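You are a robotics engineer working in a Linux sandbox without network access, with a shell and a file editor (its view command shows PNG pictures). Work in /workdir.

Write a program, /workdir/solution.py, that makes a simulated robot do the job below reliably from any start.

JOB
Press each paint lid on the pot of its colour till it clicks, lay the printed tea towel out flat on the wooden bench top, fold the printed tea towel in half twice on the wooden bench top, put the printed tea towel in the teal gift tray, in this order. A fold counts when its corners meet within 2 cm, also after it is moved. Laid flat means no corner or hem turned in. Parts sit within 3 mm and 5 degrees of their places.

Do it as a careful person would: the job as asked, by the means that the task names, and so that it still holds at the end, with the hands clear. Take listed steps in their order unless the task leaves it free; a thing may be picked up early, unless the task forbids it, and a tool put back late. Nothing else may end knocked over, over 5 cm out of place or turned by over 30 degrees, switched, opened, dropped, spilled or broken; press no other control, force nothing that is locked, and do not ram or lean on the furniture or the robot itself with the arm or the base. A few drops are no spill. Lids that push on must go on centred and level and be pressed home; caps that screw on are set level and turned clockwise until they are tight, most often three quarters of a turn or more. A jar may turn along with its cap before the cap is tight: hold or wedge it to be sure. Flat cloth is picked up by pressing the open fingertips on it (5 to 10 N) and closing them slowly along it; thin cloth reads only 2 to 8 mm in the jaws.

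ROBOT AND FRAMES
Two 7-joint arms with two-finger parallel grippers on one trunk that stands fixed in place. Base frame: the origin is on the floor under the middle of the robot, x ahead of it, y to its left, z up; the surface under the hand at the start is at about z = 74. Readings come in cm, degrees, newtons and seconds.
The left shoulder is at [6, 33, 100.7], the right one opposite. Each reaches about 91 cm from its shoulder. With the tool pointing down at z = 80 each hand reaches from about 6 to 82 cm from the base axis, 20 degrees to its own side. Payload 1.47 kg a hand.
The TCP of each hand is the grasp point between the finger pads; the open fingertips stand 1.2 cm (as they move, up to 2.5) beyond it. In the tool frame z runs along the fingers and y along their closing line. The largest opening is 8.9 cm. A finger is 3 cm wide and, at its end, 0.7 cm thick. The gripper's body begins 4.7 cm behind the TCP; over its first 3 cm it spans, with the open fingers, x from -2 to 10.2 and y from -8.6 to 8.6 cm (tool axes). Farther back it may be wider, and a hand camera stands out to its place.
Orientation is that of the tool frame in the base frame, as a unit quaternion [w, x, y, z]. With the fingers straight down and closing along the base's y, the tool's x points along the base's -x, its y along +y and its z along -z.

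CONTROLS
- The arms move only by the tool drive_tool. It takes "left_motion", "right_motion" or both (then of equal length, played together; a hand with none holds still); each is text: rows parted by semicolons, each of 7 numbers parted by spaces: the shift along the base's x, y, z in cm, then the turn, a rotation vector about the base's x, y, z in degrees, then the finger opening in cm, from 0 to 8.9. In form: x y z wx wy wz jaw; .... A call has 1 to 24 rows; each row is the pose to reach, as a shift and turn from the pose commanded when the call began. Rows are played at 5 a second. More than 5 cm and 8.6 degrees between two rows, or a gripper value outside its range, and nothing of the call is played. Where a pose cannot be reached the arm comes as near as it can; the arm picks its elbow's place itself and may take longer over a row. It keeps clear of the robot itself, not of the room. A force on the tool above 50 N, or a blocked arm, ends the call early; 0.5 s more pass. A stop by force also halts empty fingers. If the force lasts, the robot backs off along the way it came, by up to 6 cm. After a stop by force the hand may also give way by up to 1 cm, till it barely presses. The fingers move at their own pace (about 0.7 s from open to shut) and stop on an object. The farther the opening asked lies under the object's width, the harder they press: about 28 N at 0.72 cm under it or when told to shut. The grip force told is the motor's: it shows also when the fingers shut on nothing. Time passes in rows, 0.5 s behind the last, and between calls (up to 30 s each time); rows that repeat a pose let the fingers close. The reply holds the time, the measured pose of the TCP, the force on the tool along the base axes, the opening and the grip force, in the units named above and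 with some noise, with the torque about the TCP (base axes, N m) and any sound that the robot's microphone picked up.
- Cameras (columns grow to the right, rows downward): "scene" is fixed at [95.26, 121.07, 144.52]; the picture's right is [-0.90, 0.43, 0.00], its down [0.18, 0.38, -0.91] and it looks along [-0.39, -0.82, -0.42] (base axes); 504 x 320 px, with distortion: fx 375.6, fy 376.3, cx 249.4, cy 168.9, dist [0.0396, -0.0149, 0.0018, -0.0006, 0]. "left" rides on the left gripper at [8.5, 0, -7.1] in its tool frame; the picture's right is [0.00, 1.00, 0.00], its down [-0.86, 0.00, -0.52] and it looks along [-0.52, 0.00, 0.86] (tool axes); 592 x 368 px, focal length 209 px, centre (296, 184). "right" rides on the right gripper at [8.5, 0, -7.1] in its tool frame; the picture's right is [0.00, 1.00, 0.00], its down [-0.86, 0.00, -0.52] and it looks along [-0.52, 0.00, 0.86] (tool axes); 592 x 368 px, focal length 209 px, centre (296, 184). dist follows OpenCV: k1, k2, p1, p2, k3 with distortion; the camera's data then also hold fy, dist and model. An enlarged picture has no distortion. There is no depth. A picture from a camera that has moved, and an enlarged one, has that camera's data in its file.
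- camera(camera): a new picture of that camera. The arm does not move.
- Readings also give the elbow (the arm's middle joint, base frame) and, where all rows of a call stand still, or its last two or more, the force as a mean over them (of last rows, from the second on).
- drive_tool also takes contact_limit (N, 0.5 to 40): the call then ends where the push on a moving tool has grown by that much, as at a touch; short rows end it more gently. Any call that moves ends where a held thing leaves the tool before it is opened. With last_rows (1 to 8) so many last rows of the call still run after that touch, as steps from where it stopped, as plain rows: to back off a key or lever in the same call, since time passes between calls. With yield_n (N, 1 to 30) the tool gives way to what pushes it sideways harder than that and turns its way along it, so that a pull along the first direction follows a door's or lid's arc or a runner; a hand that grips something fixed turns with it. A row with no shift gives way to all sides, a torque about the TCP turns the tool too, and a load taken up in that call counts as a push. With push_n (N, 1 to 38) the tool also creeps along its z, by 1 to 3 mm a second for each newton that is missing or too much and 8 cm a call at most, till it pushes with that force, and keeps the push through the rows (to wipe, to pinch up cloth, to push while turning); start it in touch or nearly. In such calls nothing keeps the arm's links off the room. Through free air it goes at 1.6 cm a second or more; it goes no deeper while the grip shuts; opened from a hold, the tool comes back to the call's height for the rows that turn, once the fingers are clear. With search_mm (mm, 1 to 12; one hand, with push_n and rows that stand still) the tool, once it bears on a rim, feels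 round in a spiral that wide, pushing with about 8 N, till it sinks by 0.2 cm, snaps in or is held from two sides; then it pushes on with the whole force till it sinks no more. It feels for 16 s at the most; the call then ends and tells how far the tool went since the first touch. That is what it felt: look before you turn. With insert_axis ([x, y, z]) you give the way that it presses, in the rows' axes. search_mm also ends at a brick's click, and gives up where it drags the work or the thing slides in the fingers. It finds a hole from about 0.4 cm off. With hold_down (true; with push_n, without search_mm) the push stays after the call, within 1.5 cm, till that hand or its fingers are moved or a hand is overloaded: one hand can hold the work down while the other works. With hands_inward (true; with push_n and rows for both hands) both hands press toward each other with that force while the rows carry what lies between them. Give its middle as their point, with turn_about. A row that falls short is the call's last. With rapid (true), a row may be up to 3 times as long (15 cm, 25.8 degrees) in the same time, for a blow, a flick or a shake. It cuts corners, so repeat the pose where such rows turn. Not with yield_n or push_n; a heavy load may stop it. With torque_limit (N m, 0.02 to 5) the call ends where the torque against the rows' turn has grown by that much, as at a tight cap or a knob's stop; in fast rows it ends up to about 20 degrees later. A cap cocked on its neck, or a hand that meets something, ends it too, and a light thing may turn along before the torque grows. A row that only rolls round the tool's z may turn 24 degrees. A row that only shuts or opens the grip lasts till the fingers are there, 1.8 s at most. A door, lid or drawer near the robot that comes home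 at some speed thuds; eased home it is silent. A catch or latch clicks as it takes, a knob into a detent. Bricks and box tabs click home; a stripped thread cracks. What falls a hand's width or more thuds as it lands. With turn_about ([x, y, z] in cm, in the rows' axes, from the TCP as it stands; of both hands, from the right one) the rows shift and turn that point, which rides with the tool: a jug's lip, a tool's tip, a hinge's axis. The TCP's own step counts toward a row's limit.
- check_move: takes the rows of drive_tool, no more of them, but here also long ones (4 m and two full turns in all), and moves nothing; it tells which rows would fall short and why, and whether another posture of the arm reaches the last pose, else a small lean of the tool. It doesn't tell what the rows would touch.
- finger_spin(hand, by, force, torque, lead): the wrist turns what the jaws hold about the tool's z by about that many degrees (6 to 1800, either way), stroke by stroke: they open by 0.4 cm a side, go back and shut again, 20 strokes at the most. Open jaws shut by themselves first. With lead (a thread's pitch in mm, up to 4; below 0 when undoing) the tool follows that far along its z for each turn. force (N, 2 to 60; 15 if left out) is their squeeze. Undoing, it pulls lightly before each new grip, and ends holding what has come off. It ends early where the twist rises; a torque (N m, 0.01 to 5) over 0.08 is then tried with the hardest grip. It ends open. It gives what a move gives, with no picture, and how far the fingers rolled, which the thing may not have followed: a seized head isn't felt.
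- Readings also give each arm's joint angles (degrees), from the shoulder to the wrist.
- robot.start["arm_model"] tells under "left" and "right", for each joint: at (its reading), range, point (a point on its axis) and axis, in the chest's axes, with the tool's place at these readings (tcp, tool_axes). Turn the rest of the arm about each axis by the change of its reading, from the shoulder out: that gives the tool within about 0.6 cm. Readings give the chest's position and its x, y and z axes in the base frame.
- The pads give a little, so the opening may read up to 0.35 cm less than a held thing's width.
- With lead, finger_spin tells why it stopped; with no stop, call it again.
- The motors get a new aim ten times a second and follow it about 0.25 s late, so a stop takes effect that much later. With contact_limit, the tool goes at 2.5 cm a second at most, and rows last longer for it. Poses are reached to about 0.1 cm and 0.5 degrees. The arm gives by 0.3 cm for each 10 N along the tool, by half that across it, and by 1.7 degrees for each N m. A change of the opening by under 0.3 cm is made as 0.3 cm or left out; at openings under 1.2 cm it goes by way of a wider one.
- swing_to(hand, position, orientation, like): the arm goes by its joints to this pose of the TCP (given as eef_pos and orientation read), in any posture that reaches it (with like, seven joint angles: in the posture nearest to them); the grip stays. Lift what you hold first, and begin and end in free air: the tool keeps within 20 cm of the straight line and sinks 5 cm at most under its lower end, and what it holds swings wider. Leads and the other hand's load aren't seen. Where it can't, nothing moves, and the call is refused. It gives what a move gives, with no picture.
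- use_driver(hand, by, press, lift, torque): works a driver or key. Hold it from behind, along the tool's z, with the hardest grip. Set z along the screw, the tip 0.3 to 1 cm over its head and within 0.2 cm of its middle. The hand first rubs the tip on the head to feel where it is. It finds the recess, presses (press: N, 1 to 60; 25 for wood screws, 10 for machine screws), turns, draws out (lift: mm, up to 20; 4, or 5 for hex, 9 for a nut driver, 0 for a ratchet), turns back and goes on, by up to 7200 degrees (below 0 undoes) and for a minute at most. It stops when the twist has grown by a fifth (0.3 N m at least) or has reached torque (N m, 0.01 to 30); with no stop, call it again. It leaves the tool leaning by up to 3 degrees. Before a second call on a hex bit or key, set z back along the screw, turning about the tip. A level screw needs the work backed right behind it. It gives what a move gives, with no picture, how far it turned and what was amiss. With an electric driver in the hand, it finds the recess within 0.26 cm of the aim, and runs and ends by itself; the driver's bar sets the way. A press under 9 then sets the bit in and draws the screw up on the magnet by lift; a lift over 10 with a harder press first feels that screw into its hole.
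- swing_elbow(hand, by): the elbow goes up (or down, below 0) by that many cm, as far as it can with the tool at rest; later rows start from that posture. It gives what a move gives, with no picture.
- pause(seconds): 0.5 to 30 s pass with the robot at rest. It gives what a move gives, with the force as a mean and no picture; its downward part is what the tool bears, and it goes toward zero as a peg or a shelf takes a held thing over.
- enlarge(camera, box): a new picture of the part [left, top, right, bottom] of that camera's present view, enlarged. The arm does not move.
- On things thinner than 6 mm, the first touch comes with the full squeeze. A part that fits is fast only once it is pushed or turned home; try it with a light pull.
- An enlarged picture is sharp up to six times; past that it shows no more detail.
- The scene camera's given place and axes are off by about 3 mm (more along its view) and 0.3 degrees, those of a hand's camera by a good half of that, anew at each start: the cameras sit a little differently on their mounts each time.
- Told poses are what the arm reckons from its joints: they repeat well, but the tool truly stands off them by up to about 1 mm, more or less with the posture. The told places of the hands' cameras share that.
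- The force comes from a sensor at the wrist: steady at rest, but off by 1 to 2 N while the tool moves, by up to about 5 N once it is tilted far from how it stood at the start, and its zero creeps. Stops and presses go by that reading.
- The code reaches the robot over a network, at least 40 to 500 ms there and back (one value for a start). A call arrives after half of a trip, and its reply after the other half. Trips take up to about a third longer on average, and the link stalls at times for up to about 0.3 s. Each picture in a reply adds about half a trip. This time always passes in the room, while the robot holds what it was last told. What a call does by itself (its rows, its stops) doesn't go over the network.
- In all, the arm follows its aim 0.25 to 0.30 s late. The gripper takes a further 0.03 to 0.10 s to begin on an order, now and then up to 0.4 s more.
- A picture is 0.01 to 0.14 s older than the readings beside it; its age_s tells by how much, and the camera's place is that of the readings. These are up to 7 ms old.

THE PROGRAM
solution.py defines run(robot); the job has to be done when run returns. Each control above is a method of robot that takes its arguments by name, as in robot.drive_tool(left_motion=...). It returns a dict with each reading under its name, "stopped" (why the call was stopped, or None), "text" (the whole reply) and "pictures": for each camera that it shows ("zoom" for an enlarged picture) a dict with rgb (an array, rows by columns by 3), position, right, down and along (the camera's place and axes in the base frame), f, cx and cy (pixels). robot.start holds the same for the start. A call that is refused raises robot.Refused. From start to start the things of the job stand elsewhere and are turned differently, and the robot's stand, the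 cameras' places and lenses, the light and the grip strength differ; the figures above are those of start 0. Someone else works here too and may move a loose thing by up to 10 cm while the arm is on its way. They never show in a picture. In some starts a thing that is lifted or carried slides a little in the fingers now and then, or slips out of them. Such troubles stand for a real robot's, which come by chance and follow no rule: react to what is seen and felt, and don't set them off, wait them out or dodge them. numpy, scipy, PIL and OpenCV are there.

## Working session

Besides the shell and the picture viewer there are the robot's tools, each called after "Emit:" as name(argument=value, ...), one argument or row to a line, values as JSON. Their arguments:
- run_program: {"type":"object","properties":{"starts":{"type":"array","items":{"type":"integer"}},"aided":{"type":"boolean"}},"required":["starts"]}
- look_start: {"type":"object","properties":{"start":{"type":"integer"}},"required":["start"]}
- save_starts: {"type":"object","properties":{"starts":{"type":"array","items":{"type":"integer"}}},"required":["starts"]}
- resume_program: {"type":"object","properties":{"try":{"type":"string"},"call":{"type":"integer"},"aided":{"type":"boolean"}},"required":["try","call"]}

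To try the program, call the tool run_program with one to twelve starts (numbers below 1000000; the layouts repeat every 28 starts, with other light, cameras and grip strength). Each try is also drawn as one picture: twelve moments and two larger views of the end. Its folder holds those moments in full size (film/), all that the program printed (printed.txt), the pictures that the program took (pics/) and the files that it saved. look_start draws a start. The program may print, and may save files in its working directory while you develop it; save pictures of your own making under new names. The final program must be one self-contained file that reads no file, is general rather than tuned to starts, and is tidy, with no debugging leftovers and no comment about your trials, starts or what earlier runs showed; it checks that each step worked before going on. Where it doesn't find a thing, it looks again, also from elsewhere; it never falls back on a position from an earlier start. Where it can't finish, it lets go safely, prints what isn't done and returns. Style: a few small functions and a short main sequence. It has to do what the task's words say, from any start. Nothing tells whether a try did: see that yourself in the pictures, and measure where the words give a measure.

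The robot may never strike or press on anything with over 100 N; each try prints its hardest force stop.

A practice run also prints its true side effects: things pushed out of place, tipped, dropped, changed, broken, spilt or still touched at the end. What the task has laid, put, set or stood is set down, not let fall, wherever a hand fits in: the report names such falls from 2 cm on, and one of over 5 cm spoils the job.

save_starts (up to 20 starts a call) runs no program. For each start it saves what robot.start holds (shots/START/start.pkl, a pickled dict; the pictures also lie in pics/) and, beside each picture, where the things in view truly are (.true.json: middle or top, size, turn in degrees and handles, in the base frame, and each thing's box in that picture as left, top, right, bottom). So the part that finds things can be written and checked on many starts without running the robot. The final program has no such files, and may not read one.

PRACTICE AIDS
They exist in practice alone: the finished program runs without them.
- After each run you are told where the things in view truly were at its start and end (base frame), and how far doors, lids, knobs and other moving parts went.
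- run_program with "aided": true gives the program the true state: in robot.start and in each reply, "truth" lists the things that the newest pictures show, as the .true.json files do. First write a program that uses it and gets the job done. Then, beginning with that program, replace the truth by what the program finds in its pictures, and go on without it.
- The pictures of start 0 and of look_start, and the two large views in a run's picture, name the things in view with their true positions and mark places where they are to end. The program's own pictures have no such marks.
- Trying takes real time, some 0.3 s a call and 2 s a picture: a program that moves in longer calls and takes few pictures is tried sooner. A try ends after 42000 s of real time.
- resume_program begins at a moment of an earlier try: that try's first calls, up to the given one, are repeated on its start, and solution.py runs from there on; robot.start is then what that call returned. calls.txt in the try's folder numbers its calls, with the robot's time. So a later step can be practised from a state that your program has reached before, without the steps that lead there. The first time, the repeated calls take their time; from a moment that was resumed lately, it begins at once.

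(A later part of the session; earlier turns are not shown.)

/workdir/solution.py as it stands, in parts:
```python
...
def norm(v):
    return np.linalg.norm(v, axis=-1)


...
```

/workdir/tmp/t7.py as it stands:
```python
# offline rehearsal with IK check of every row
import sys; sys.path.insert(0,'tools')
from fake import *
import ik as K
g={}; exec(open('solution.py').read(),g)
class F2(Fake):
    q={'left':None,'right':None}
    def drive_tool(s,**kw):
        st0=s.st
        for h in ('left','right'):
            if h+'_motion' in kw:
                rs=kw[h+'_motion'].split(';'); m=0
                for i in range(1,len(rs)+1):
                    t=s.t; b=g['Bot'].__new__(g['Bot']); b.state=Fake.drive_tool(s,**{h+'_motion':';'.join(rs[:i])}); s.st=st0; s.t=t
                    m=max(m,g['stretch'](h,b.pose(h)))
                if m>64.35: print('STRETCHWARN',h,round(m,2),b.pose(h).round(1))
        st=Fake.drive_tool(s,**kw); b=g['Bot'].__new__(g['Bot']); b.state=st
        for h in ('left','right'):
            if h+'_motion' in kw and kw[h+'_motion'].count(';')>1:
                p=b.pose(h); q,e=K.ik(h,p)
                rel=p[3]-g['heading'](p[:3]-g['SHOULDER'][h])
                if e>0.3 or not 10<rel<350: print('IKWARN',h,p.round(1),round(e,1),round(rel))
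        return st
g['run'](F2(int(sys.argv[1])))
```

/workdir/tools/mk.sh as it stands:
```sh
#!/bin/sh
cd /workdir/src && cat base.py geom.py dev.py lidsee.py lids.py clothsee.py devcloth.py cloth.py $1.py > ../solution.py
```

```bash
cd /workdir && grep -n -B3 "SETBACK.*put_in_tray" runs/058_*/log.txt runs/061_*/log.txt runs/056_*/log.txt | cut -c1-420 | head -60; sed -n 555,566p runs/058_start672/solution.py >/dev/null; grep -n "def hang_over_tray" -A12 runs/058_start672/solution.py; grep -h "^HUNG" -B1 runs/058_start672/log.txt | cut -c1-400
```

```text
runs/058_start675/log.txt-740-#530 [4762] t=993.2  l n=5 [53.01, -1.64, 79.51, 189.52, -0.72, 0.4] F[-3.7, -1.2, -0.2] w0.51 j7=63 | r n=5 [35.04, -5.28, 79.85, 189.64, -0.21, -0.25] F[3.2, 1.3, -0.4] w0.32 j7=68 |   
runs/058_start675/log.txt-741-HELD True 0.51 0.32 [53.01, -1.64, 79.51] [35.04, -5.28, 79.85] TW (58.2 -14.6 0.5) (56.7 -14.5 0.1) (57.4 -13.2 0.4) (57.0 -14.2 0.9) xy 1.6 xyz 1.6 open 0.21 top 7.8
runs/058_start675/log.txt-742-#531 [4790] t=997.2  l n=17 [46.97, 28.97, 96.07, 256.76, -0.25, -0.05] F[-1.9, -6.8, -0.4] w0.48 j7=77 | r n=17 [42.34, 10.93, 96.14, 255.71, 0.15, 0.55] F[1.8, 6.7, -0.4] w0.32 j7=5 |   ['right hand out of reach, approached as far as the arm can: row 15 (row 15: joint 1 at its end (1 is at the shoulder); short by 0.7 cm and 1.0 degrees)']
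runs/058_start675/log.txt:743:SETBACK a hand fell short ['fold_and_pack', 'put_in_tray', 'hang_over_tray', 'carry'] TW (48.9 30.9 6.1) (47.6 29.7 6.0) (48.1 30.4 6.6) (49.5 30.3 7.1) xy 2.0 xyz 2.3 open 0.06 top 24.0
--
runs/058_start679/log.txt-621-#453 [3409] t=780.8  l n=5 [52.63, -13.76, 79.6, 196.68, -0.42, 0.52] F[-0.7, -0.2, -0.2] w0.36 j7=80 | r n=5 [34.68, -19.62, 79.97, 196.33, -0.16, -0.49] F[0.4, -0.6, -1.0] w0.36 j7=127 |   
runs/058_start679/log.txt-622-HELD True 0.36 0.36 [52.63, -13.76, 79.6] [34.68, -19.62, 79.97] TW (56.5 -26.3 0.9) (57.3 -27.0 0.3) (57.1 -26.2 0.4) (57.1 -23.6 1.4) xy 3.4 xyz 3.6 open 0.2 top 8.7
runs/058_start679/log.txt-623-#454 [3446] t=784.9  l n=17 [51.92, 16.93, 96.08, 264.89, -0.18, -0.32] F[-1.6, -10.6, -0.1] w0.36 j7=105 | r n=17 [49.35, -2.44, 96.0, 261.81, -0.2, 0.58] F[1.3, 9.8, -1.4] w0.36 j7=119 |   ['right hand out of reach, approached as far as the arm can: row 16 (row 16: joint 6 at its end (1 is at the shoulder); short by 2.3 cm and 3.0 degrees)']
runs/058_start679/log.txt:624:SETBACK a hand fell short ['fold_and_pack', 'put_in_tray', 'hang_over_tray', 'carry'] TW (52.7 16.8 6.1) (52.7 18.0 6.0) (52.0 16.6 6.0) (54.8 17.9 9.5) xy 3.1 xyz 4.7 open 0.06 top 24.8
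--
runs/058_start686/log.txt-514-HELD False 1.09 0.4 [58.03, -1.15, 79.61] [39.46, -3.71, 79.83] TW (61.5 -12.3 0.7) (60.1 -12.8 1.5) (61.0 -13.8 1.2) (61.1 -12.4 0.7) xy 1.6 xyz 1.7 open 0.2 top 8.8
runs/058_start686/log.txt-515-#375 [2492] t=677.8  l n=4 [58.36, -0.79, 74.83, 185.96, -0.23, 0.1] F[0.0, 0.0, 1.0] w1.09 j7=49 | r n=4 [39.57, -2.82, 74.69, 186.31, -0.01, 0.11] F[-0.1, 0.2, -0.1] w0.36 j7=55 |   
runs/058_start686/log.txt-516-#376 [2511] t=680.1  l n=7 [58.11, 0.92, 77.95, 185.96, -0.23, 0.1] F[-0.2, 0.3, -0.4] w3.40 j7=48 | r n=7 [39.36, -1.19, 77.93, 186.19, -0.12, 0.11] F[-0.1, -0.1, -0.7] w3.37 j7=54 |   
runs/058_start686/log.txt:517:SETBACK the fingers did not get the whole edge ['fold_and_pack', 'put_in_tray', 'hang_over_tray', 'take_edge'] TW (62.0 -12.5 0.7) (60.6 -13.2 1.5) (61.6 -14.2 1.2) (61.6 -12.8 0.7) xy 1.7 xyz 1.8 open 0.26 top 2.3
--
runs/061_start718/log.txt-746-HELD False 0.99 0.39 [58.48, -12.54, 79.5] [39.49, -15.86, 79.93] TW (62.6 -24.5 1.4) (61.0 -25.6 1.1) (62.0 -24.6 0.2) (60.5 -23.5 1.6) xy 2.3 xyz 2.3 open 0.2 top 8.5
runs/061_start718/log.txt-747-#528 [3390] t=828.9  l n=4 [58.75, -12.2, 74.86, 188.72, 0.22, 0.13] F[-1.4, -0.3, 1.1] w0.99 j7=65 | r n=4 [39.8, -15.04, 75.03, 188.38, 0.0, 0.0] F[0.3, -1.0, 7.9] w0.39 j7=22 |   
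runs/061_start718/log.txt-748-#529 [3404] t=831.0  l n=7 [58.48, -10.44, 77.97, 188.83, 0.22, 0.13] F[-0.3, 0.1, -0.2] w3.45 j7=66 | r n=7 [39.37, -13.45, 77.92, 188.38, -0.11, -0.12] F[0.1, -0.5, -0.4] w3.36 j7=23 |   
runs/061_start718/log.txt:749:SETBACK the fingers did not get the whole edge ['fold_and_pack', 'put_in_tray', 'take_edge'] TW (62.8 -24.4 1.4) (61.3 -25.5 1.0) (62.2 -24.5 0.2) (60.8 -23.4 1.5) xy 2.2 xyz 2.2 open 0.26 top 2.4
--
runs/056_start663/log.txt-1246-HELD False 1.15 0.58 [58.2, -6.46, 79.66] [39.61, -10.71, 79.93] TW (63.0 -19.4 0.6) (60.8 -19.1 0.5) (62.6 -17.5 1.1) (62.5 -18.7 0.3) xy 2.4 xyz 2.5 open 0.21 top 8.5
runs/056_start663/log.txt-1247-#857 [5927] t=1531.8  l n=4 [58.46, -6.13, 75.15, 191.25, 0.35, -0.08] F[-0.2, -0.1, 5.5] w1.15 j7=58 | r n=4 [39.72, -9.86, 74.83, 191.48, 0.23, 0.02] F[2.3, 0.8, 1.8] w0.58 j7=49 |   
runs/056_start663/log.txt-1248-#858 [5935] t=1533.9  l n=7 [58.1, -4.29, 77.97, 191.25, 0.09, 0.24] F[-0.1, -0.1, 1.3] w3.36 j7=56 | r n=7 [39.37, -8.25, 78.0, 191.36, 0.11, 0.01] F[2.1, -0.1, -0.8] w3.39 j7=47 |   
runs/056_start663/log.txt:1249:SETBACK the fingers did not get the whole edge ['fold_and_pack', 'put_in_tray', 'take_edge'] TW (63.3 -19.2 0.6) (61.0 -18.9 0.5) (62.8 -17.3 1.0) (62.7 -18.5 0.3) xy 2.4 xyz 2.5 open 0.26 top 2.6
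1412:def hang_over_tray(bot, bench, scene):
1413-    """Lifts the folded towel by its last fold. Returns the hold and the place in the tray for the towel's middle."""
1414-    hold, across = take_edge(bot, bench, scene, LAST_FOLD), bench.tray_way
1415-    start, angle = hold.ends.mean(0), heading(way_of(hold.ends))
1416-    along = (scene.points() - scene.ends(scene.axis(X)).mean(0)) @ toward(angle)
1417-    middle = bench.tray - (np.percentile(along, (1, 99)).mean() + 0.4) * across
1418-    way = (0, 0, 11), (0, 0.05, 17), (0.1, 0.3, 21), (0.5, 0.7, 22), (1, 1, 22)
1419-    carry(bot, *(hold.poses(start + (middle + 6.5 * right_of(across) - start) * gone, toward(angle + (heading(across) - angle) * turned), -1, height)
1420-                 for gone, turned, height in way), step=3.5)
1421-    log("HUNG", bot.width("left"), bot.width("right"), bot.force("left"), bot.force("right"), TW())
1422-    return hold, middle
1423-
1424-
#348 [2328] t=589.8  l n=17 [50.25, 39.73, 96.1, 271.3, -0.08, 0.08] F[0.3, 0.4, -0.1] w0.40 j7=81 | r n=17 [50.43, 21.78, 95.94, 270.73, 6.11, 7.99] F[-0.1, 0.2, -0.2] w0.36 j7=-37 |   
HUNG 0.4 0.36 [0.3, 0.4, -0.1] [-0.1, 0.2, -0.2] TW (50.1 41.5 6.1) (51.5 43.3 9.3) (50.8 42.5 8.7) (50.2 40.2 7.1) xy 3.4 xyz 4.0 open 0.06 top 25.1
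```

```bash
cd /workdir && sh tools/mk.sh dry3 && (timeout 100 python tmp/t7.py 7 | grep -E "WARN|DONE|Error|Setback|File|SETBACK" | cut -c1-200); python tools/final.py 11500 tmp/fin.py; cat tmp/fin.py src/dev.py src/devcloth.py src/dry.py > solution.py; timeout 100 python tmp/t7.py 5 | grep -E "WARN|DONE|Error|Setback|File|SETBACK" | cut -c1-200; grep -c put_in_tray src/dry.py; cp tmp/fin.py solution.py; grep -n -E "log\(|TRUTH|TW\(|LATE|_tb|#" solution.py; head -22 solution.py; python -c "import solution"; cp -r src src_062
```

```text
DONE
never used set()
undefined set()
1425 lines
DONE
0
312:    white = np.log(cv2.GaussianBlur(plan.rgb.min(2), (0, 0), 0.7) + 20)
362:    image = np.dstack([tint(pic["rgb"], colour), np.log(np.float32(pic["rgb"]).mean(2) + 10)])
370:        return -0.7 * np.log(rgb[..., 0]) - abs(rgb[..., 0] - rgb[..., 2]) / 150
627:    return np.moveaxis(np.log(cv2.GaussianBlur(np.float32(rgb), (0, 0), 0.8) + 5), -1, 0)
import collections
import contextlib
import itertools
import time

import cv2
import numpy as np
from scipy import ndimage as ndi
from scipy.spatial.transform import Rotation as Rot

HANDS = ("left", "right")
SIDE = {"left": 1.0, "right": -1.0}
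SHOULDER = {"left": np.array([6.0, 33.0, 100.7]), "right": np.array([6.0, -33.0, 100.7])}
OPEN = 8.9
TOP = 74.0
TIP = 2.45
STRAIGHT = 23.0
PATIENCE_S = 11500
DOWN = Rot.from_matrix(np.diag([-1.0, 1.0, -1.0]))


def vec(*a):
```

```bash
cd /workdir && grep -n -E "put_in_tray|fold_and_pack|corner_gap|pack_towel" src/dry*.py; cat tmp/fin.py src/dev.py src/devcloth.py src/dry2.py > solution.py; for k in 0 7 18 19 23 25; do (timeout 200 python tmp/t7.py $k 2>&1| grep -E "WARN|DONE|Error|Setback|File|SETBACK" | cut -c1-200 | sed "s/^/$k: /" > tmp/dry_$k.txt) & done; wait; cat tmp/dry_{0,7,18,19,23,25}.txt; cp tmp/fin.py solution.py
```

```text
src/dry.py:89:        log("GAP", pack_towel(bot, bench))
src/dry2.py:89:        log("GAP", pack_towel(bot, bench))
src/dry2.py:112:def put_in_tray(bot, bench, scene):
src/dry2.py:153:def fold_and_pack(bot, bench, scene):
src/dry2.py:161:    scene = neat(bot, put_in_tray(bot, bench, scene), 4)
src/dry2.py:162:    return corner_gap(bot, bench, "left", scene, scene.axis(Y), TRAY_FLOOR)
src/dry3.py:63:        log("GAP", corner_gap(bot, b, "left", scene, scene.axis(Y), TRAY_FLOOR))
src/dry3.py:69:        log("GAP", corner_gap(bot, b, "right", scene, scene.axis(X), 0))
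0: DONE
7: DONE
18: DONE
19: DONE
23: DONE
25: DONE
```

```bash
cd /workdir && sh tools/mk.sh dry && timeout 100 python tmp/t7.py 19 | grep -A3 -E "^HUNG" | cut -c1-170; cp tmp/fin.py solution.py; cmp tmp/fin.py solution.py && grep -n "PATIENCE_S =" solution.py
```

```text
HUNG 0.5 0.5 [0.0, 0.0, 0.0] [0.0, 0.0, 0.0] TW (77.4 30.9 0.1) (70.2 29.2 0.1) (75.0 25.8 0.8) (76.0 30.1 1.2) xy 7.4 xyz 7.4 open 0.21 top 6.3
#160 [12] t=307.2  l n=6 [54.7, 26.6, 94.5, 270.0, -0.0, 0.0] F[0.0, 0.0, 0.0] w0.50 j7=146 | r n=6 [54.7, 8.4, 94.5, 270.0, -0.0, 0.0] F[0.0, 0.0, 0.0] w0.50 j7=-154 |  
    elbows [6.81, 31.61, 130.4] [6.31, -30.4, 130.41] [33.0, -7.2, 8.1, 105.0, 1.0, 82.1, np.float64(146.71339528597812)] [-73.1, -14.7, 10.9, 126.4, 2.9, 68.1, np.float6
#161 [12] t=311.2  l n=16 [40.2, 26.6, 77.6, 270.0, -0.0, 0.0] F[0.0, 0.0, 0.0] w0.50 j7=146 | r n=16 [40.2, 8.4, 77.6, 270.0, -0.0, 0.0] F[0.0, 0.0, 0.0] w0.50 j7=-154 |
18:PATIENCE_S = 11500
```

Emit:
run_program(
  starts=[800,801,802,803,804,805,806,807,808,809,810,811],
  aided=false,
)

```text
start 800: the program ran to its end; ended at 2750 s after 1372 calls; force stops 0; side effects: none; picture: runs/063_start800/film.png
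truly, at the start (base frame, cm): red paint lid middle [52.1, -76.3, 74.6], turned 10.0 degrees; yellow paint lid middle [28.2, -48.8, 74.6], turned -120.0 degrees; green paint lid middle [40.2, -75.3, 74.6], turned 84.0 degrees; blue paint lid middle [46.7, -35.4, 74.6], turned -14.0 degrees; orange paint lid middle [49.6, -69.5, 74.6], turned 5.0 degrees; black paint lid middle [30.3, -62.5, 75.1], turned -96.0 degrees; printed tea towel middle [69.5, 24.5, 76.0], its own corners [[74.9, 30.4, 74.1], [67.6, 30.7, 74.1], [71.2, 26.1, 74.8], [73.4, 30.0, 75.3]], 21% lying open; wooden bench top top [67.3, -22.8, 74.0], turned 90.0 degrees; towel tray top [40.2, 18.8, 74.4], turned -86.0 degrees; teal gift tray middle [40.2, 18.8, 75.7], turned -86.0 degrees
truly, at the end (base frame, cm): red paint lid middle [57.2, -53.3, 78.0], turned 9.0 degrees; yellow paint lid middle [57.2, -58.7, 78.0], turned -120.0 degrees; green paint lid middle [57.2, -64.1, 78.0], turned 83.0 degrees; blue paint lid middle [62.6, -53.3, 78.0], turned -15.0 degrees; orange paint lid middle [62.6, -58.7, 78.0], turned 40.0 degrees; black paint lid middle [62.6, -64.1, 78.0], turned -102.0 degrees; printed tea towel middle [54.0, -18.8, 74.2], its own corners [[28.4, -36.2, 74.1], [30.5, -1.8, 74.8], [78.3, -2.2, 75.0], [76.8, -34.5, 74.1]], 97% lying open; wooden bench top top [67.3, -22.8, 74.0], turned 90.0 degrees; towel tray top [40.2, 18.8, 74.4], turned -86.0 degrees
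Folding anew: the corners lay about 2.1 cm apart on the bench
Folding anew: the corners lay about 2.3 cm apart on the bench
Folding anew: stopped in row 1 (left hand): the arm was blocked (hand on the other arm); the commanded pose is now the measured one
Folding anew: the fingers did not get the whole edge
Not done: the towel does not lie folded in the tray.

start 801: the program ran to its end; ended at 1550 s after 764 calls; force stops 0; side effects: none; picture: runs/063_start801/film.png
truly, at the start (base frame, cm): red paint lid middle [46.5, -63.8, 74.6], turned 91.0 degrees; yellow paint lid middle [54.8, -34.4, 74.6], turned 13.0 degrees; green paint lid middle [41.7, -49.5, 75.5], turned 5.0 degrees; blue paint lid middle [39.5, -66.6, 74.6], turned 21.0 degrees; orange paint lid middle [54.1, -48.9, 75.5], turned -141.0 degrees; black paint lid middle [50.1, -57.7, 75.1], turned -10.0 degrees; printed tea towel middle [73.4, 36.8, 76.0], its own corners [[78.1, 43.3, 74.1], [70.7, 42.7, 74.1], [74.8, 38.6, 74.8], [76.6, 42.7, 75.3]], 21% lying open; wooden bench top top [72.3, -12.8, 74.0], turned 90.0 degrees; towel tray top [45.5, 26.9, 74.4], turned -93.0 degrees; teal gift tray middle [45.5, 26.9, 75.7], turned -93.0 degrees; lid board middle [46.3, -49.8, 74.4], turned -90.0 degrees; paint set middle [65.3, -48.8, 76.1], turned -90.0 degrees
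truly, at the end (base frame, cm): red paint lid middle [62.6, -43.4, 78.0], turned 91.0 degrees; yellow paint lid middle [62.6, -48.8, 78.0], turned 13.0 degrees; green paint lid middle [62.6, -54.2, 78.0], turned 5.0 degrees; blue paint lid middle [68.0, -43.4, 78.0], turned 20.0 degrees; orange paint lid middle [68.0, -48.8, 78.0], turned -140.0 degrees; black paint lid middle [68.0, -54.2, 78.0], turned 79.0 degrees; printed tea towel middle [46.0, 26.3, 75.2], its own corners [[55.1, 37.7, 75.1], [54.6, 37.4, 74.5], [53.2, 38.1, 74.7], [54.7, 37.2, 76.0]], 24% lying open; wooden bench top top [72.3, -12.8, 74.0], turned 90.0 degrees; towel tray top [45.5, 26.9, 74.4], turned -93.0 degrees; teal gift tray middle [45.5, 26.9, 75.7], turned -93.0 degrees; lid board middle [46.3, -49.7, 74.4], turned -90.0 degrees; paint set middle [65.3, -48.8, 76.1], turned -90.0 degrees
Folding anew: the corners lay about 2.2 cm apart on the bench
Folding anew: the corners lie about 10.0 cm apart in the tray
Not done for certain: the towel was put in the tray, but its corners gauge 2.1 cm apart.

start 802: the program ran to its end; ended at 2909 s after 1389 calls; force stops 0; side effects: none; picture: runs/063_start802/film.png
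truly, at the start (base frame, cm): red paint lid middle [53.4, -44.2, 74.6], turned -120.0 degrees; yellow paint lid middle [51.8, -64.5, 75.5], turned -77.0 degrees; green paint lid middle [36.7, -58.7, 75.1], turned 150.0 degrees; blue paint lid middle [39.2, -77.6, 74.6], turned -121.0 degrees; orange paint lid middle [45.3, -69.0, 75.5], turned -90.0 degrees; black paint lid middle [53.4, -81.5, 74.6], turned -89.0 degrees; printed tea towel middle [72.6, 19.3, 76.0], its own corners [[79.5, 23.3, 74.1], [72.5, 25.7, 74.1], [74.6, 20.3, 74.8], [77.9, 23.4, 75.2]], 21% lying open; wooden bench top top [72.3, -27.8, 74.0], turned 90.0 degrees; towel tray top [46.3, 12.8, 74.4], turned -94.0 degrees; teal gift tray middle [46.3, 12.8, 75.7], turned -94.0 degrees; lid board middle [46.3, -64.8, 74.4], turned -90.0 degrees
truly, at the end (base frame, cm): red paint lid middle [63.3, -57.7, 78.0], turned -126.0 degrees; yellow paint lid middle [62.7, -63.0, 78.0], turned -80.0 degrees; green paint lid middle [62.1, -68.4, 78.0], turned -173.0 degrees; blue paint lid middle [68.7, -58.3, 78.0], turned -124.0 degrees; orange paint lid middle [68.1, -63.7, 78.0], turned -3.0 degrees; black paint lid middle [67.5, -69.0, 78.0], turned -87.0 degrees; printed tea towel middle [61.4, -21.3, 74.2], its own corners [[34.8, -5.9, 74.1], [39.3, -39.8, 75.6], [83.9, -33.8, 74.2], [82.0, -3.2, 75.7]], 95% lying open; wooden bench top top [72.3, -27.8, 74.0], turned 90.0 degrees; towel tray top [46.3, 12.8, 74.4], turned -94.0 degrees; paint set middle [65.4, -63.4, 76.1], turned -97.0 degrees
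Folding anew: the corners lay about 3.5 cm apart on the bench
Folding anew: the corners lay about 2.6 cm apart on the bench
Folding anew: the corners lie about 3.5 cm apart in the tray
Folding anew: the corners lay about 3.4 cm apart on the bench
Folding anew: the fingers did not get the whole edge
Not done: the towel does not lie folded in the tray.

start 803: the program ran to its end; ended at 2499 s after 1392 calls; force stops 0; side effects: none; picture: runs/063_start803/film.png
truly, at the start (base frame, cm): red paint lid middle [46.3, -76.1, 74.6], turned 106.0 degrees; yellow paint lid middle [54.6, -57.6, 75.5], turned 90.0 degrees; green paint lid middle [50.7, -40.5, 74.6], turned -174.0 degrees; blue paint lid middle [32.6, -57.3, 74.6], turned 56.0 degrees; orange paint lid middle [54.8, -74.5, 74.6], turned 47.0 degrees; black paint lid middle [43.4, -41.0, 74.6], turned 154.0 degrees; printed tea towel middle [73.8, 23.8, 76.0], its own corners [[77.4, 30.9, 74.1], [70.2, 29.1, 74.1], [75.0, 25.7, 74.8], [76.0, 30.1, 75.2]], 21% lying open; wooden bench top top [72.3, -22.8, 74.0], turned 90.0 degrees; towel tray top [45.0, 17.9, 74.4], turned -92.0 degrees; teal gift tray middle [45.0, 17.9, 75.7], turned -92.0 degrees; lid board middle [48.2, -60.8, 74.4], turned -90.0 degrees
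truly, at the end (base frame, cm): red paint lid middle [62.1, -52.7, 78.0], turned 102.0 degrees; yellow paint lid middle [61.8, -58.1, 78.0], turned 108.0 degrees; green paint lid middle [61.5, -63.5, 78.0], turned -174.0 degrees; blue paint lid middle [67.5, -53.0, 78.0], turned 44.0 degrees; orange paint lid middle [67.2, -58.4, 78.0], turned 45.0 degrees; black paint lid middle [66.9, -63.8, 78.0], turned 155.0 degrees; printed tea towel middle [45.4, 17.1, 75.1], its own corners [[54.0, 29.8, 74.5], [51.7, 26.9, 75.0], [52.9, 27.6, 74.6], [53.3, 29.3, 75.3]], 25% lying open; wooden bench top top [72.3, -22.8, 74.0], turned 90.0 degrees; towel tray top [45.0, 17.9, 74.4], turned -92.0 degrees; teal gift tray middle [45.0, 17.9, 75.7], turned -92.0 degrees; paint set middle [64.5, -58.3, 76.1], turned -93.0 degrees; lid board middle [48.2, -60.8, 74.4], turned -90.0 degrees
Folding anew: the corners lay about 2.3 cm apart on the bench
Folding anew: the corners lay about 2.0 cm apart on the bench
Folding anew: the corners lie about 3.9 cm apart in the tray
Folding anew: the corners lay about 3.8 cm apart on the bench
Not done for certain: the towel was put in the tray, but its corners gauge 5.3 cm apart.

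start 804: the program ran to its end; ended at 1826 s after 960 calls; force stops 0; side effects: none; picture: runs/063_start804/film.png
truly, at the start (base frame, cm): red paint lid middle [38.6, -46.7, 75.5], turned 157.0 degrees; yellow paint lid middle [27.2, -64.2, 74.6], turned 158.0 degrees; green paint lid middle [45.4, -44.8, 75.3], turned 11.0 degrees; blue paint lid middle [43.3, -54.0, 75.5], turned 9.0 degrees; orange paint lid middle [26.3, -47.2, 75.3], turned -168.0 degrees; black paint lid middle [23.5, -57.1, 74.6], turned -3.0 degrees; printed tea towel middle [62.5, 30.0, 76.0], its own corners [[67.8, 36.0, 74.1], [60.4, 36.1, 74.1], [64.1, 31.7, 74.8], [66.2, 35.6, 75.3]], 21% lying open; wooden bench top top [62.3, -12.8, 74.0], turned 90.0 degrees; towel tray top [34.6, 30.4, 74.4], turned -91.0 degrees; teal gift tray middle [34.6, 30.4, 75.7], turned -91.0 degrees; lid board middle [36.3, -49.8, 74.4], turned -90.0 degrees; paint set middle [55.3, -48.8, 76.1], turned -90.0 degrees
truly, at the end (base frame, cm): red paint lid middle [52.6, -41.9, 78.0], turned 94.0 degrees; yellow paint lid middle [52.3, -47.3, 78.0], turned 155.0 degrees; green paint lid middle [51.9, -52.7, 78.0], turned 30.0 degrees; blue paint lid middle [58.0, -42.2, 78.0], turned -15.0 degrees; orange paint lid middle [57.6, -47.6, 78.0], turned -166.0 degrees; black paint lid middle [57.3, -53.0, 78.0], turned -3.0 degrees; printed tea towel middle [35.1, 29.9, 75.1], its own corners [[44.1, 41.6, 74.9], [44.2, 39.5, 74.8], [43.0, 41.8, 75.3], [42.2, 40.6, 74.5]], 25% lying open; wooden bench top top [62.3, -12.8, 74.0], turned 90.0 degrees; towel tray top [34.6, 30.4, 74.4], turned -91.0 degrees; teal gift tray middle [34.6, 30.4, 75.7], turned -91.0 degrees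; paint set middle [55.0, -47.4, 76.1], turned -93.0 degrees; lid board middle [36.3, -49.8, 74.4], turned -90.0 degrees
Folding anew: the corners lie about 2.4 cm apart in the tray
Folding anew: the corners lie about 4.3 cm apart in the tray
Not done for certain: the towel was put in the tray, but its corners gauge 2.2 cm apart.

start 805: the program ran to its end; ended at 1679 s after 970 calls; force stops 0; side effects: none; picture: runs/063_start805/film.png
truly, at the start (base frame, cm): red paint lid middle [29.0, -52.3, 74.6], turned 92.0 degrees; yellow paint lid middle [35.7, -68.3, 74.6], turned -73.0 degrees; green paint lid middle [48.0, -50.0, 75.5], turned 13.0 degrees; blue paint lid middle [36.1, -36.1, 74.6], turned -7.0 degrees; orange paint lid middle [49.3, -58.2, 75.5], turned 88.0 degrees; black paint lid middle [60.9, -71.4, 74.6], turned -117.0 degrees; printed tea towel middle [70.1, 29.2, 76.0], its own corners [[76.7, 33.6, 74.1], [69.6, 35.6, 74.1], [72.1, 30.4, 74.8], [75.1, 33.7, 75.3]], 21% lying open; wooden bench top top [67.3, -17.8, 74.0], turned 90.0 degrees; towel tray top [40.4, 21.4, 74.4], turned -85.0 degrees; teal gift tray middle [40.4, 21.4, 75.7], turned -85.0 degrees; lid board middle [43.0, -54.7, 74.4], turned -92.0 degrees; paint set middle [60.3, -53.8, 76.1], turned -90.0 degrees
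truly, at the end (base frame, cm): red paint lid middle [56.8, -47.6, 78.0], turned 90.0 degrees; yellow paint lid middle [56.6, -53.0, 78.0], turned -75.0 degrees; green paint lid middle [56.4, -58.4, 78.0], turned 42.0 degrees; blue paint lid middle [62.2, -47.8, 78.0], turned -10.0 degrees; orange paint lid middle [62.0, -53.2, 78.0], turned 74.0 degrees; black paint lid middle [61.8, -58.6, 78.0], turned -116.0 degrees; printed tea towel middle [41.2, 20.6, 74.9], its own corners [[47.8, 32.2, 74.5], [49.2, 32.7, 74.6], [48.5, 33.1, 75.2], [46.9, 32.5, 74.5]], 26% lying open; wooden bench top top [67.3, -17.8, 74.0], turned 90.0 degrees; towel tray top [40.4, 21.4, 74.4], turned -85.0 degrees; teal gift tray middle [40.4, 21.4, 75.7], turned -85.0 degrees; lid board middle [43.0, -54.7, 74.4], turned -92.0 degrees; paint set middle [59.3, -53.1, 76.1], turned -92.0 degrees
Folding anew: the corners lay about 3.7 cm apart on the bench
Folding anew: the edge is out of shape
Folding anew: the corners lie about 2.4 cm apart in the tray
The towel lies folded in the tray; its corners gauge 1.9 cm apart.

start 806: the program ran to its end; ended at 2426 s after 1222 calls; force stops 0; side effects: none; picture: runs/063_start806/film.png
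truly, at the start (base frame, cm): red paint lid middle [32.7, -32.3, 74.6], turned -4.0 degrees; yellow paint lid middle [44.1, -52.4, 75.4], turned -175.0 degrees; green paint lid middle [33.9, -39.4, 74.6], turned -77.0 degrees; blue paint lid middle [42.0, -67.6, 74.6], turned 10.0 degrees; orange paint lid middle [49.4, -62.5, 74.6], turned 48.0 degrees; black paint lid middle [31.0, -55.7, 75.5], turned -68.0 degrees; printed tea towel middle [62.6, 34.8, 76.0], its own corners [[69.4, 38.9, 74.1], [62.5, 41.3, 74.1], [64.6, 35.9, 74.8], [67.9, 38.9, 75.3]], 21% lying open; wooden bench top top [62.3, -12.8, 74.0], turned 90.0 degrees; towel tray top [35.1, 28.1, 74.4], turned -94.0 degrees; teal gift tray middle [35.1, 28.1, 75.7], turned -94.0 degrees; paint set middle [55.3, -48.8, 76.1], turned -90.0 degrees; lid board middle [34.1, -50.7, 74.4], turned -85.0 degrees
truly, at the end (base frame, cm): red paint lid middle [51.6, -42.8, 78.0], turned -3.0 degrees; yellow paint lid middle [51.5, -48.2, 78.0], turned -149.0 degrees; green paint lid middle [51.5, -53.6, 78.0], turned -75.0 degrees; blue paint lid middle [57.0, -42.8, 78.0], turned 10.0 degrees; orange paint lid middle [56.9, -48.2, 78.0], turned 50.0 degrees; black paint lid middle [56.9, -53.6, 78.0], turned -78.0 degrees; printed tea towel middle [35.4, 27.1, 75.0], its own corners [[42.8, 39.7, 74.9], [42.4, 38.1, 75.5], [45.1, 37.9, 74.8], [43.2, 37.5, 74.5]], 26% lying open; wooden bench top top [62.3, -12.8, 74.0], turned 90.0 degrees; towel tray top [35.1, 28.1, 74.4], turned -94.0 degrees; teal gift tray middle [35.1, 28.1, 75.7], turned -94.0 degrees; paint set middle [54.2, -48.2, 76.1], turned -90.0 degrees; lid board middle [34.1, -50.7, 74.4], turned -85.0 degrees
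Folding anew: the corners lay about 2.3 cm apart on the bench
Folding anew: the corners lie about 2.8 cm apart in the tray
Folding anew: the fingers did not get the whole edge
Folding anew: the corners lay about 3.0 cm apart on the bench
Not done for certain: the towel was put in the tray, but its corners gauge 4.0 cm apart.

start 807: the program ran to its end; ended at 1988 s after 1225 calls; force stops 0; side effects: none; picture: runs/063_start807/film.png
truly, at the start (base frame, cm): red paint lid middle [34.1, -30.6, 74.6], turned -122.0 degrees; yellow paint lid middle [61.5, -52.7, 74.6], turned 114.0 degrees; green paint lid middle [35.0, -50.6, 74.6], turned 73.0 degrees; blue paint lid middle [46.6, -18.7, 74.6], turned -142.0 degrees; orange paint lid middle [56.1, -43.9, 75.4], turned -118.0 degrees; black paint lid middle [43.1, -27.7, 74.6], turned 113.0 degrees; printed tea towel middle [73.0, 44.3, 76.0], its own corners [[79.6, 48.8, 74.1], [72.4, 50.7, 74.1], [74.9, 45.4, 74.8], [77.9, 48.8, 75.3]], 21% lying open; wooden bench top top [72.3, -2.8, 74.0], turned 90.0 degrees; towel tray top [46.0, 36.8, 74.4], turned -87.0 degrees; teal gift tray middle [46.0, 36.8, 75.7], turned -87.0 degrees; lid board middle [46.3, -39.8, 74.4], turned -90.0 degrees; paint set middle [65.3, -38.8, 76.1], turned -90.0 degrees
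truly, at the end (base frame, cm): red paint lid middle [62.6, -33.4, 78.0], turned -122.0 degrees; yellow paint lid middle [62.6, -38.8, 78.0], turned 114.0 degrees; green paint lid middle [62.6, -44.2, 78.0], turned 73.0 degrees; blue paint lid middle [68.0, -33.4, 78.0], turned -142.0 degrees; orange paint lid middle [68.0, -38.8, 78.0], turned -121.0 degrees; black paint lid middle [68.0, -44.2, 78.0], turned 113.0 degrees; printed tea towel middle [46.4, 36.8, 75.1], its own corners [[54.0, 49.1, 75.7], [52.6, 48.4, 74.5], [52.7, 49.4, 74.9], [53.6, 49.3, 74.9]], 24% lying open; wooden bench top top [72.3, -2.8, 74.0], turned 90.0 degrees; towel tray top [46.0, 36.8, 74.4], turned -87.0 degrees; teal gift tray middle [46.0, 36.8, 75.7], turned -87.0 degrees; lid board middle [46.3, -39.8, 74.4], turned -90.0 degrees; paint set middle [65.3, -38.8, 76.1], turned -90.0 degrees
Folding anew: the corners lay about 3.5 cm apart on the bench
Folding anew: the corners lay about 2.6 cm apart on the bench
Folding anew: the corners lay about 3.8 cm apart on the bench
Folding anew: the corners lay about 3.5 cm apart on the bench
Folding anew: the corners lay about 3.8 cm apart on the bench
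Not done for certain: the towel was put in the tray, but its corners gauge 2.4 cm apart.

start 808: the program ran to its end; ended at 1582 s after 845 calls; force stops 0; side effects: none; picture: runs/063_start808/film.png
truly, at the start (base frame, cm): red paint lid middle [43.4, -45.1, 75.5], turned -151.0 degrees; yellow paint lid middle [27.1, -66.1, 74.6], turned 152.0 degrees; green paint lid middle [30.4, -48.8, 75.5], turned 130.0 degrees; blue paint lid middle [49.6, -63.5, 74.6], turned -60.0 degrees; orange paint lid middle [27.2, -42.2, 75.1], turned -1.0 degrees; black paint lid middle [36.3, -62.8, 74.6], turned -109.0 degrees; printed tea towel middle [63.2, 34.3, 76.0], its own corners [[67.9, 40.7, 74.1], [60.5, 40.2, 74.1], [64.6, 36.1, 74.8], [66.4, 40.2, 75.3]], 21% lying open; wooden bench top top [62.3, -12.8, 74.0], turned 90.0 degrees; towel tray top [35.1, 28.4, 74.4], turned -92.0 degrees; teal gift tray middle [35.1, 28.4, 75.7], turned -92.0 degrees; lid board middle [37.6, -48.7, 74.4], turned -86.0 degrees; paint set middle [55.3, -48.8, 76.1], turned -90.0 degrees
truly, at the end (base frame, cm): red paint lid middle [52.5, -43.2, 78.0], turned -133.0 degrees; yellow paint lid middle [52.4, -48.6, 78.0], turned 152.0 degrees; green paint lid middle [52.2, -54.0, 78.0], turned 130.0 degrees; blue paint lid middle [57.9, -43.3, 78.0], turned -61.0 degrees; orange paint lid middle [57.8, -48.7, 78.0], turned 48.0 degrees; black paint lid middle [57.6, -54.1, 78.0], turned -110.0 degrees; printed tea towel middle [35.1, 27.0, 74.9], its own corners [[43.9, 38.2, 75.3], [43.8, 37.3, 75.7], [43.5, 38.5, 75.2], [45.3, 37.2, 75.0]], 26% lying open; wooden bench top top [62.3, -12.8, 74.0], turned 90.0 degrees; towel tray top [35.1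, 28.4, 74.4], turned -92.0 degrees; teal gift tray middle [35.1, 28.4, 75.7], turned -92.0 degrees; lid board middle [37.6, -48.7, 74.4], turned -86.0 degrees; paint set middle [55.1, -48.7, 76.1], turned -91.0 degrees
Folding anew: the corners lay about 3.0 cm apart on the bench
Folding anew: the fingers did not get the towel
Not done for certain: the towel was put in the tray, but its corners gauge 2.2 cm apart.

start 809: the program ran to its end; ended at 1009 s after 560 calls; force stops 0; side effects: none; picture: runs/063_start809/film.png
truly, at the start (base frame, cm): red paint lid middle [54.8, -43.3, 75.5], turned -3.0 degrees; yellow paint lid middle [40.5, -25.8, 74.6], turned -162.0 degrees; green paint lid middle [47.1, -43.0, 75.5], turned 147.0 degrees; blue paint lid middle [49.2, -54.5, 74.6], turned -170.0 degrees; orange paint lid middle [41.4, -56.8, 74.6], turned 84.0 degrees; black paint lid middle [40.8, -46.7, 75.3], turned 82.0 degrees; printed tea towel middle [76.2, 46.7, 76.0], its own corners [[81.1, 53.1, 74.1], [73.6, 52.7, 74.1], [77.7, 48.5, 74.8], [79.5, 52.5, 75.3]], 21% lying open; wooden bench top top [72.3, -2.8, 74.0], turned 90.0 degrees; towel tray top [44.9, 37.5, 74.4], turned -88.0 degrees; lid board middle [46.3, -39.8, 74.4], turned -90.0 degrees; teal gift tray middle [44.9, 37.5, 75.7], turned -88.0 degrees; paint set middle [65.3, -38.8, 76.1], turned -90.0 degrees
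truly, at the end (base frame, cm): red paint lid middle [61.8, -33.4, 78.0], turned 64.0 degrees; yellow paint lid middle [61.8, -38.8, 78.0], turned -164.0 degrees; green paint lid middle [61.8, -44.2, 78.0], turned 85.0 degrees; blue paint lid middle [67.2, -33.4, 78.0], turned -168.0 degrees; orange paint lid middle [67.2, -38.8, 78.0], turned 80.0 degrees; black paint lid middle [67.2, -44.2, 78.0], turned -17.0 degrees; printed tea towel middle [44.9, 36.9, 75.2], its own corners [[52.8, 48.3, 74.5], [53.0, 48.6, 75.3], [53.9, 48.2, 75.2], [53.5, 47.8, 74.9]], 25% lying open; wooden bench top top [72.3, -2.8, 74.0], turned 90.0 degrees; towel tray top [44.9, 37.5, 74.4], turned -88.0 degrees; teal gift tray middle [44.9, 37.5, 75.7], turned -88.0 degrees; lid board middle [46.3, -39.8, 74.4], turned -90.0 degrees; paint set middle [64.5, -38.8, 76.1], turned -90.0 degrees
Folding anew: the corners lay about 3.2 cm apart on the bench
The towel lies folded in the tray; its corners gauge 2.0 cm apart.

start 810: the program ran to its end; ended at 2636 s after 1256 calls; force stops 0; side effects: none; picture: runs/063_start810/film.png
truly, at the start (base frame, cm): red paint lid middle [27.6, -51.4, 75.5], turned -159.0 degrees; yellow paint lid middle [44.4, -44.8, 75.5], turned -105.0 degrees; green paint lid middle [48.0, -25.5, 74.6], turned 161.0 degrees; blue paint lid middle [31.6, -44.7, 75.5], turned -110.0 degrees; orange paint lid middle [31.8, -31.0, 74.6], turned 93.0 degrees; black paint lid middle [25.7, -67.2, 74.6], turned -59.0 degrees; printed tea towel middle [63.5, 31.4, 76.0], its own corners [[69.2, 37.1, 74.1], [61.8, 37.6, 74.1], [65.2, 33.0, 74.8], [67.5, 36.7, 75.2]], 21% lying open; wooden bench top top [62.3, -12.8, 74.0],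 turned 90.0 degrees; towel tray top [36.2, 27.4, 74.4], turned -88.0 degrees; teal gift tray middle [36.2, 27.4, 75.7], turned -88.0 degrees; lid board middle [36.3, -49.8, 74.4], turned -90.0 degrees; paint set middle [55.3, -48.8, 76.1], turned -90.0 degrees
truly, at the end (base frame, cm): red paint lid middle [53.0, -43.0, 78.0], turned -164.0 degrees; yellow paint lid middle [52.6, -48.4, 78.0], turned -160.0 degrees; green paint lid middle [52.2, -53.8, 78.0], turned 149.0 degrees; blue paint lid middle [58.4, -43.4, 78.0], turned -107.0 degrees; orange paint lid middle [58.0, -48.8, 78.0], turned 91.0 degrees; black paint lid middle [57.6, -54.2, 78.0], turned -56.0 degrees; printed tea towel middle [63.0, -27.8, 76.2], its own corners [[61.0, -32.7, 74.1], [76.0, -29.1, 74.1], [73.2, -21.6, 74.1], [58.8, -36.9, 75.2]], 20% lying open; wooden bench top top [62.3, -12.8, 74.0], turned 90.0 degrees; towel tray top [36.2, 27.4, 74.4], turned -88.0 degrees; paint set middle [55.3, -48.6, 76.1], turned -94.0 degrees
Folding anew: the fingers did not get the whole edge
Folding anew: the fingers did not get the whole edge
Folding anew: the fingers did not get the whole edge
Not done: the towel does not lie folded in the tray.

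start 811: the program ran to its end; ended at 2342 s after 1319 calls; force stops 0; side effects: none; picture: runs/063_start811/film.png
truly, at the start (base frame, cm): red paint lid middle [34.8, -36.2, 74.6], turned -83.0 degrees; yellow paint lid middle [43.3, -57.4, 75.2], turned -153.0 degrees; green paint lid middle [36.7, -56.8, 75.1], turned 102.0 degrees; blue paint lid middle [52.8, -54.6, 75.5], turned 87.0 degrees; orange paint lid middle [52.1, -45.6, 75.5], turned 80.0 degrees; black paint lid middle [66.6, -63.4, 74.6], turned 56.0 degrees; printed tea towel middle [75.0, 35.4, 76.0], its own corners [[80.6, 41.1, 74.1], [73.2, 41.6, 74.1], [76.7, 36.9, 74.8], [79.0, 40.8, 75.2]], 21% lying open; wooden bench top top [72.3, -12.8, 74.0], turned 90.0 degrees; towel tray top [45.1, 26.6, 74.4], turned -93.0 degrees; lid board middle [46.3, -49.8, 74.4], turned -90.0 degrees; paint set middle [65.3, -48.8, 76.1], turned -90.0 degrees; teal gift tray middle [45.1, 26.6, 75.7], turned -93.0 degrees
truly, at the end (base frame, cm): red paint lid middle [62.7, -43.3, 78.0], turned -87.0 degrees; yellow paint lid middle [62.5, -48.7, 78.0], turned -69.0 degrees; green paint lid middle [62.3, -54.1, 78.0], turned 45.0 degrees; blue paint lid middle [68.1, -43.5, 78.0], turned 57.0 degrees; orange paint lid middle [67.9, -48.9, 78.0], turned 90.0 degrees; black paint lid middle [67.7, -54.3, 78.0], turned 55.0 degrees; printed tea towel middle [45.9, 26.1, 75.1], its own corners [[53.8, 38.4, 74.7], [54.2, 37.6, 74.7], [52.9, 37.3, 74.5], [54.8, 36.7, 75.3]], 25% lying open; wooden bench top top [72.3, -12.8, 74.0], turned 90.0 degrees; towel tray top [45.1, 26.6, 74.4], turned -93.0 degrees; teal gift tray middle [45.1, 26.6, 75.7], turned -93.0 degrees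; lid board middle [46.1, -49.8, 74.4], turned -90.0 degrees; paint set middle [65.2, -48.8, 76.1], turned -92.0 degrees
Folding anew: the corners lay about 3.3 cm apart on the bench
Folding anew: the corners lay about 2.9 cm apart on the bench
Folding anew: the corners lay about 2.6 cm apart on the bench
Folding anew: the edge is out of shape
Not done for certain: the towel was put in the tray, but its corners gauge 2.7 cm apart.
```

```bash
cd /workdir && cmp solution.py runs/063_start800/solution.py && python - <<'E'
import numpy as np
C={801:[[55.1,37.7,75.1],[54.6,37.4,74.5],[53.2,38.1,74.7],[54.7,37.2,76.0]],
803:[[54.0,29.8,74.5],[51.7,26.9,75.0],[52.9,27.6,74.6],[53.3,29.3,75.3]],
804:[[44.1,41.6,74.9],[44.2,39.5,74.8],[43.0,41.8,75.3],[42.2,40.6,74.5]],
805:[[47.8,32.2,74.5],[49.2,32.7,74.6],[48.5,33.1,75.2],[46.9,32.5,74.5]],
806:[[42.8,39.7,74.9],[42.4,38.1,75.5],[45.1,37.9,74.8],[43.2,37.5,74.5]],
807:[[54.0,49.1,75.7],[52.6,48.4,74.5],[52.7,49.4,74.9],[53.6,49.3,74.9]],
808:[[43.9,38.2,75.3],[43.8,37.3,75.7],[43.5,38.5,75.2],[45.3,37.2,75.0]],
809:[[52.8,48.3,74.5],[53.0,48.6,75.3],[53.9,48.2,75.2],[53.5,47.8,74.9]],
811:[[53.8,38.4,74.7],[54.2,37.6,74.7],[52.9,37.3,74.5],[54.8,36.7,75.3]]}
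for k,c in C.items():
    c=np.array(c); d=c[:,None]-c
    print(k,'xy %.2f xyz %.2f'%(np.linalg.norm(d[...,:2],axis=-1).max(),np.linalg.norm(d,axis=-1).max()))
E
ls runs/063_start810; tail -3 runs/063_start810/calls.txt | cut -c1-300
```

```text
801 xy 1.94 xyz 2.18
803 xy 3.70 xyz 3.73
804 xy 2.59 xyz 2.64
805 xy 2.31 xyz 2.31
806 xy 2.92 xyz 2.92
807 xy 1.57 xyz 1.97
808 xy 2.22 xyz 2.23
809 xy 1.10 xyz 1.31
811 xy 1.99 xyz 2.15
calls.txt
film
film.png
pics
printed.txt
solution.py
1253 2632.5 s drive_tool
1254 2634.2 s drive_tool
1255 2635.9 s drive_tool
```

Emit:
save_starts(
  starts=[669],
)

```text
shots/669: start.pkl, pics/000_scene.true.json, pics/000_right.true.json, pics/000_left.true.json
```

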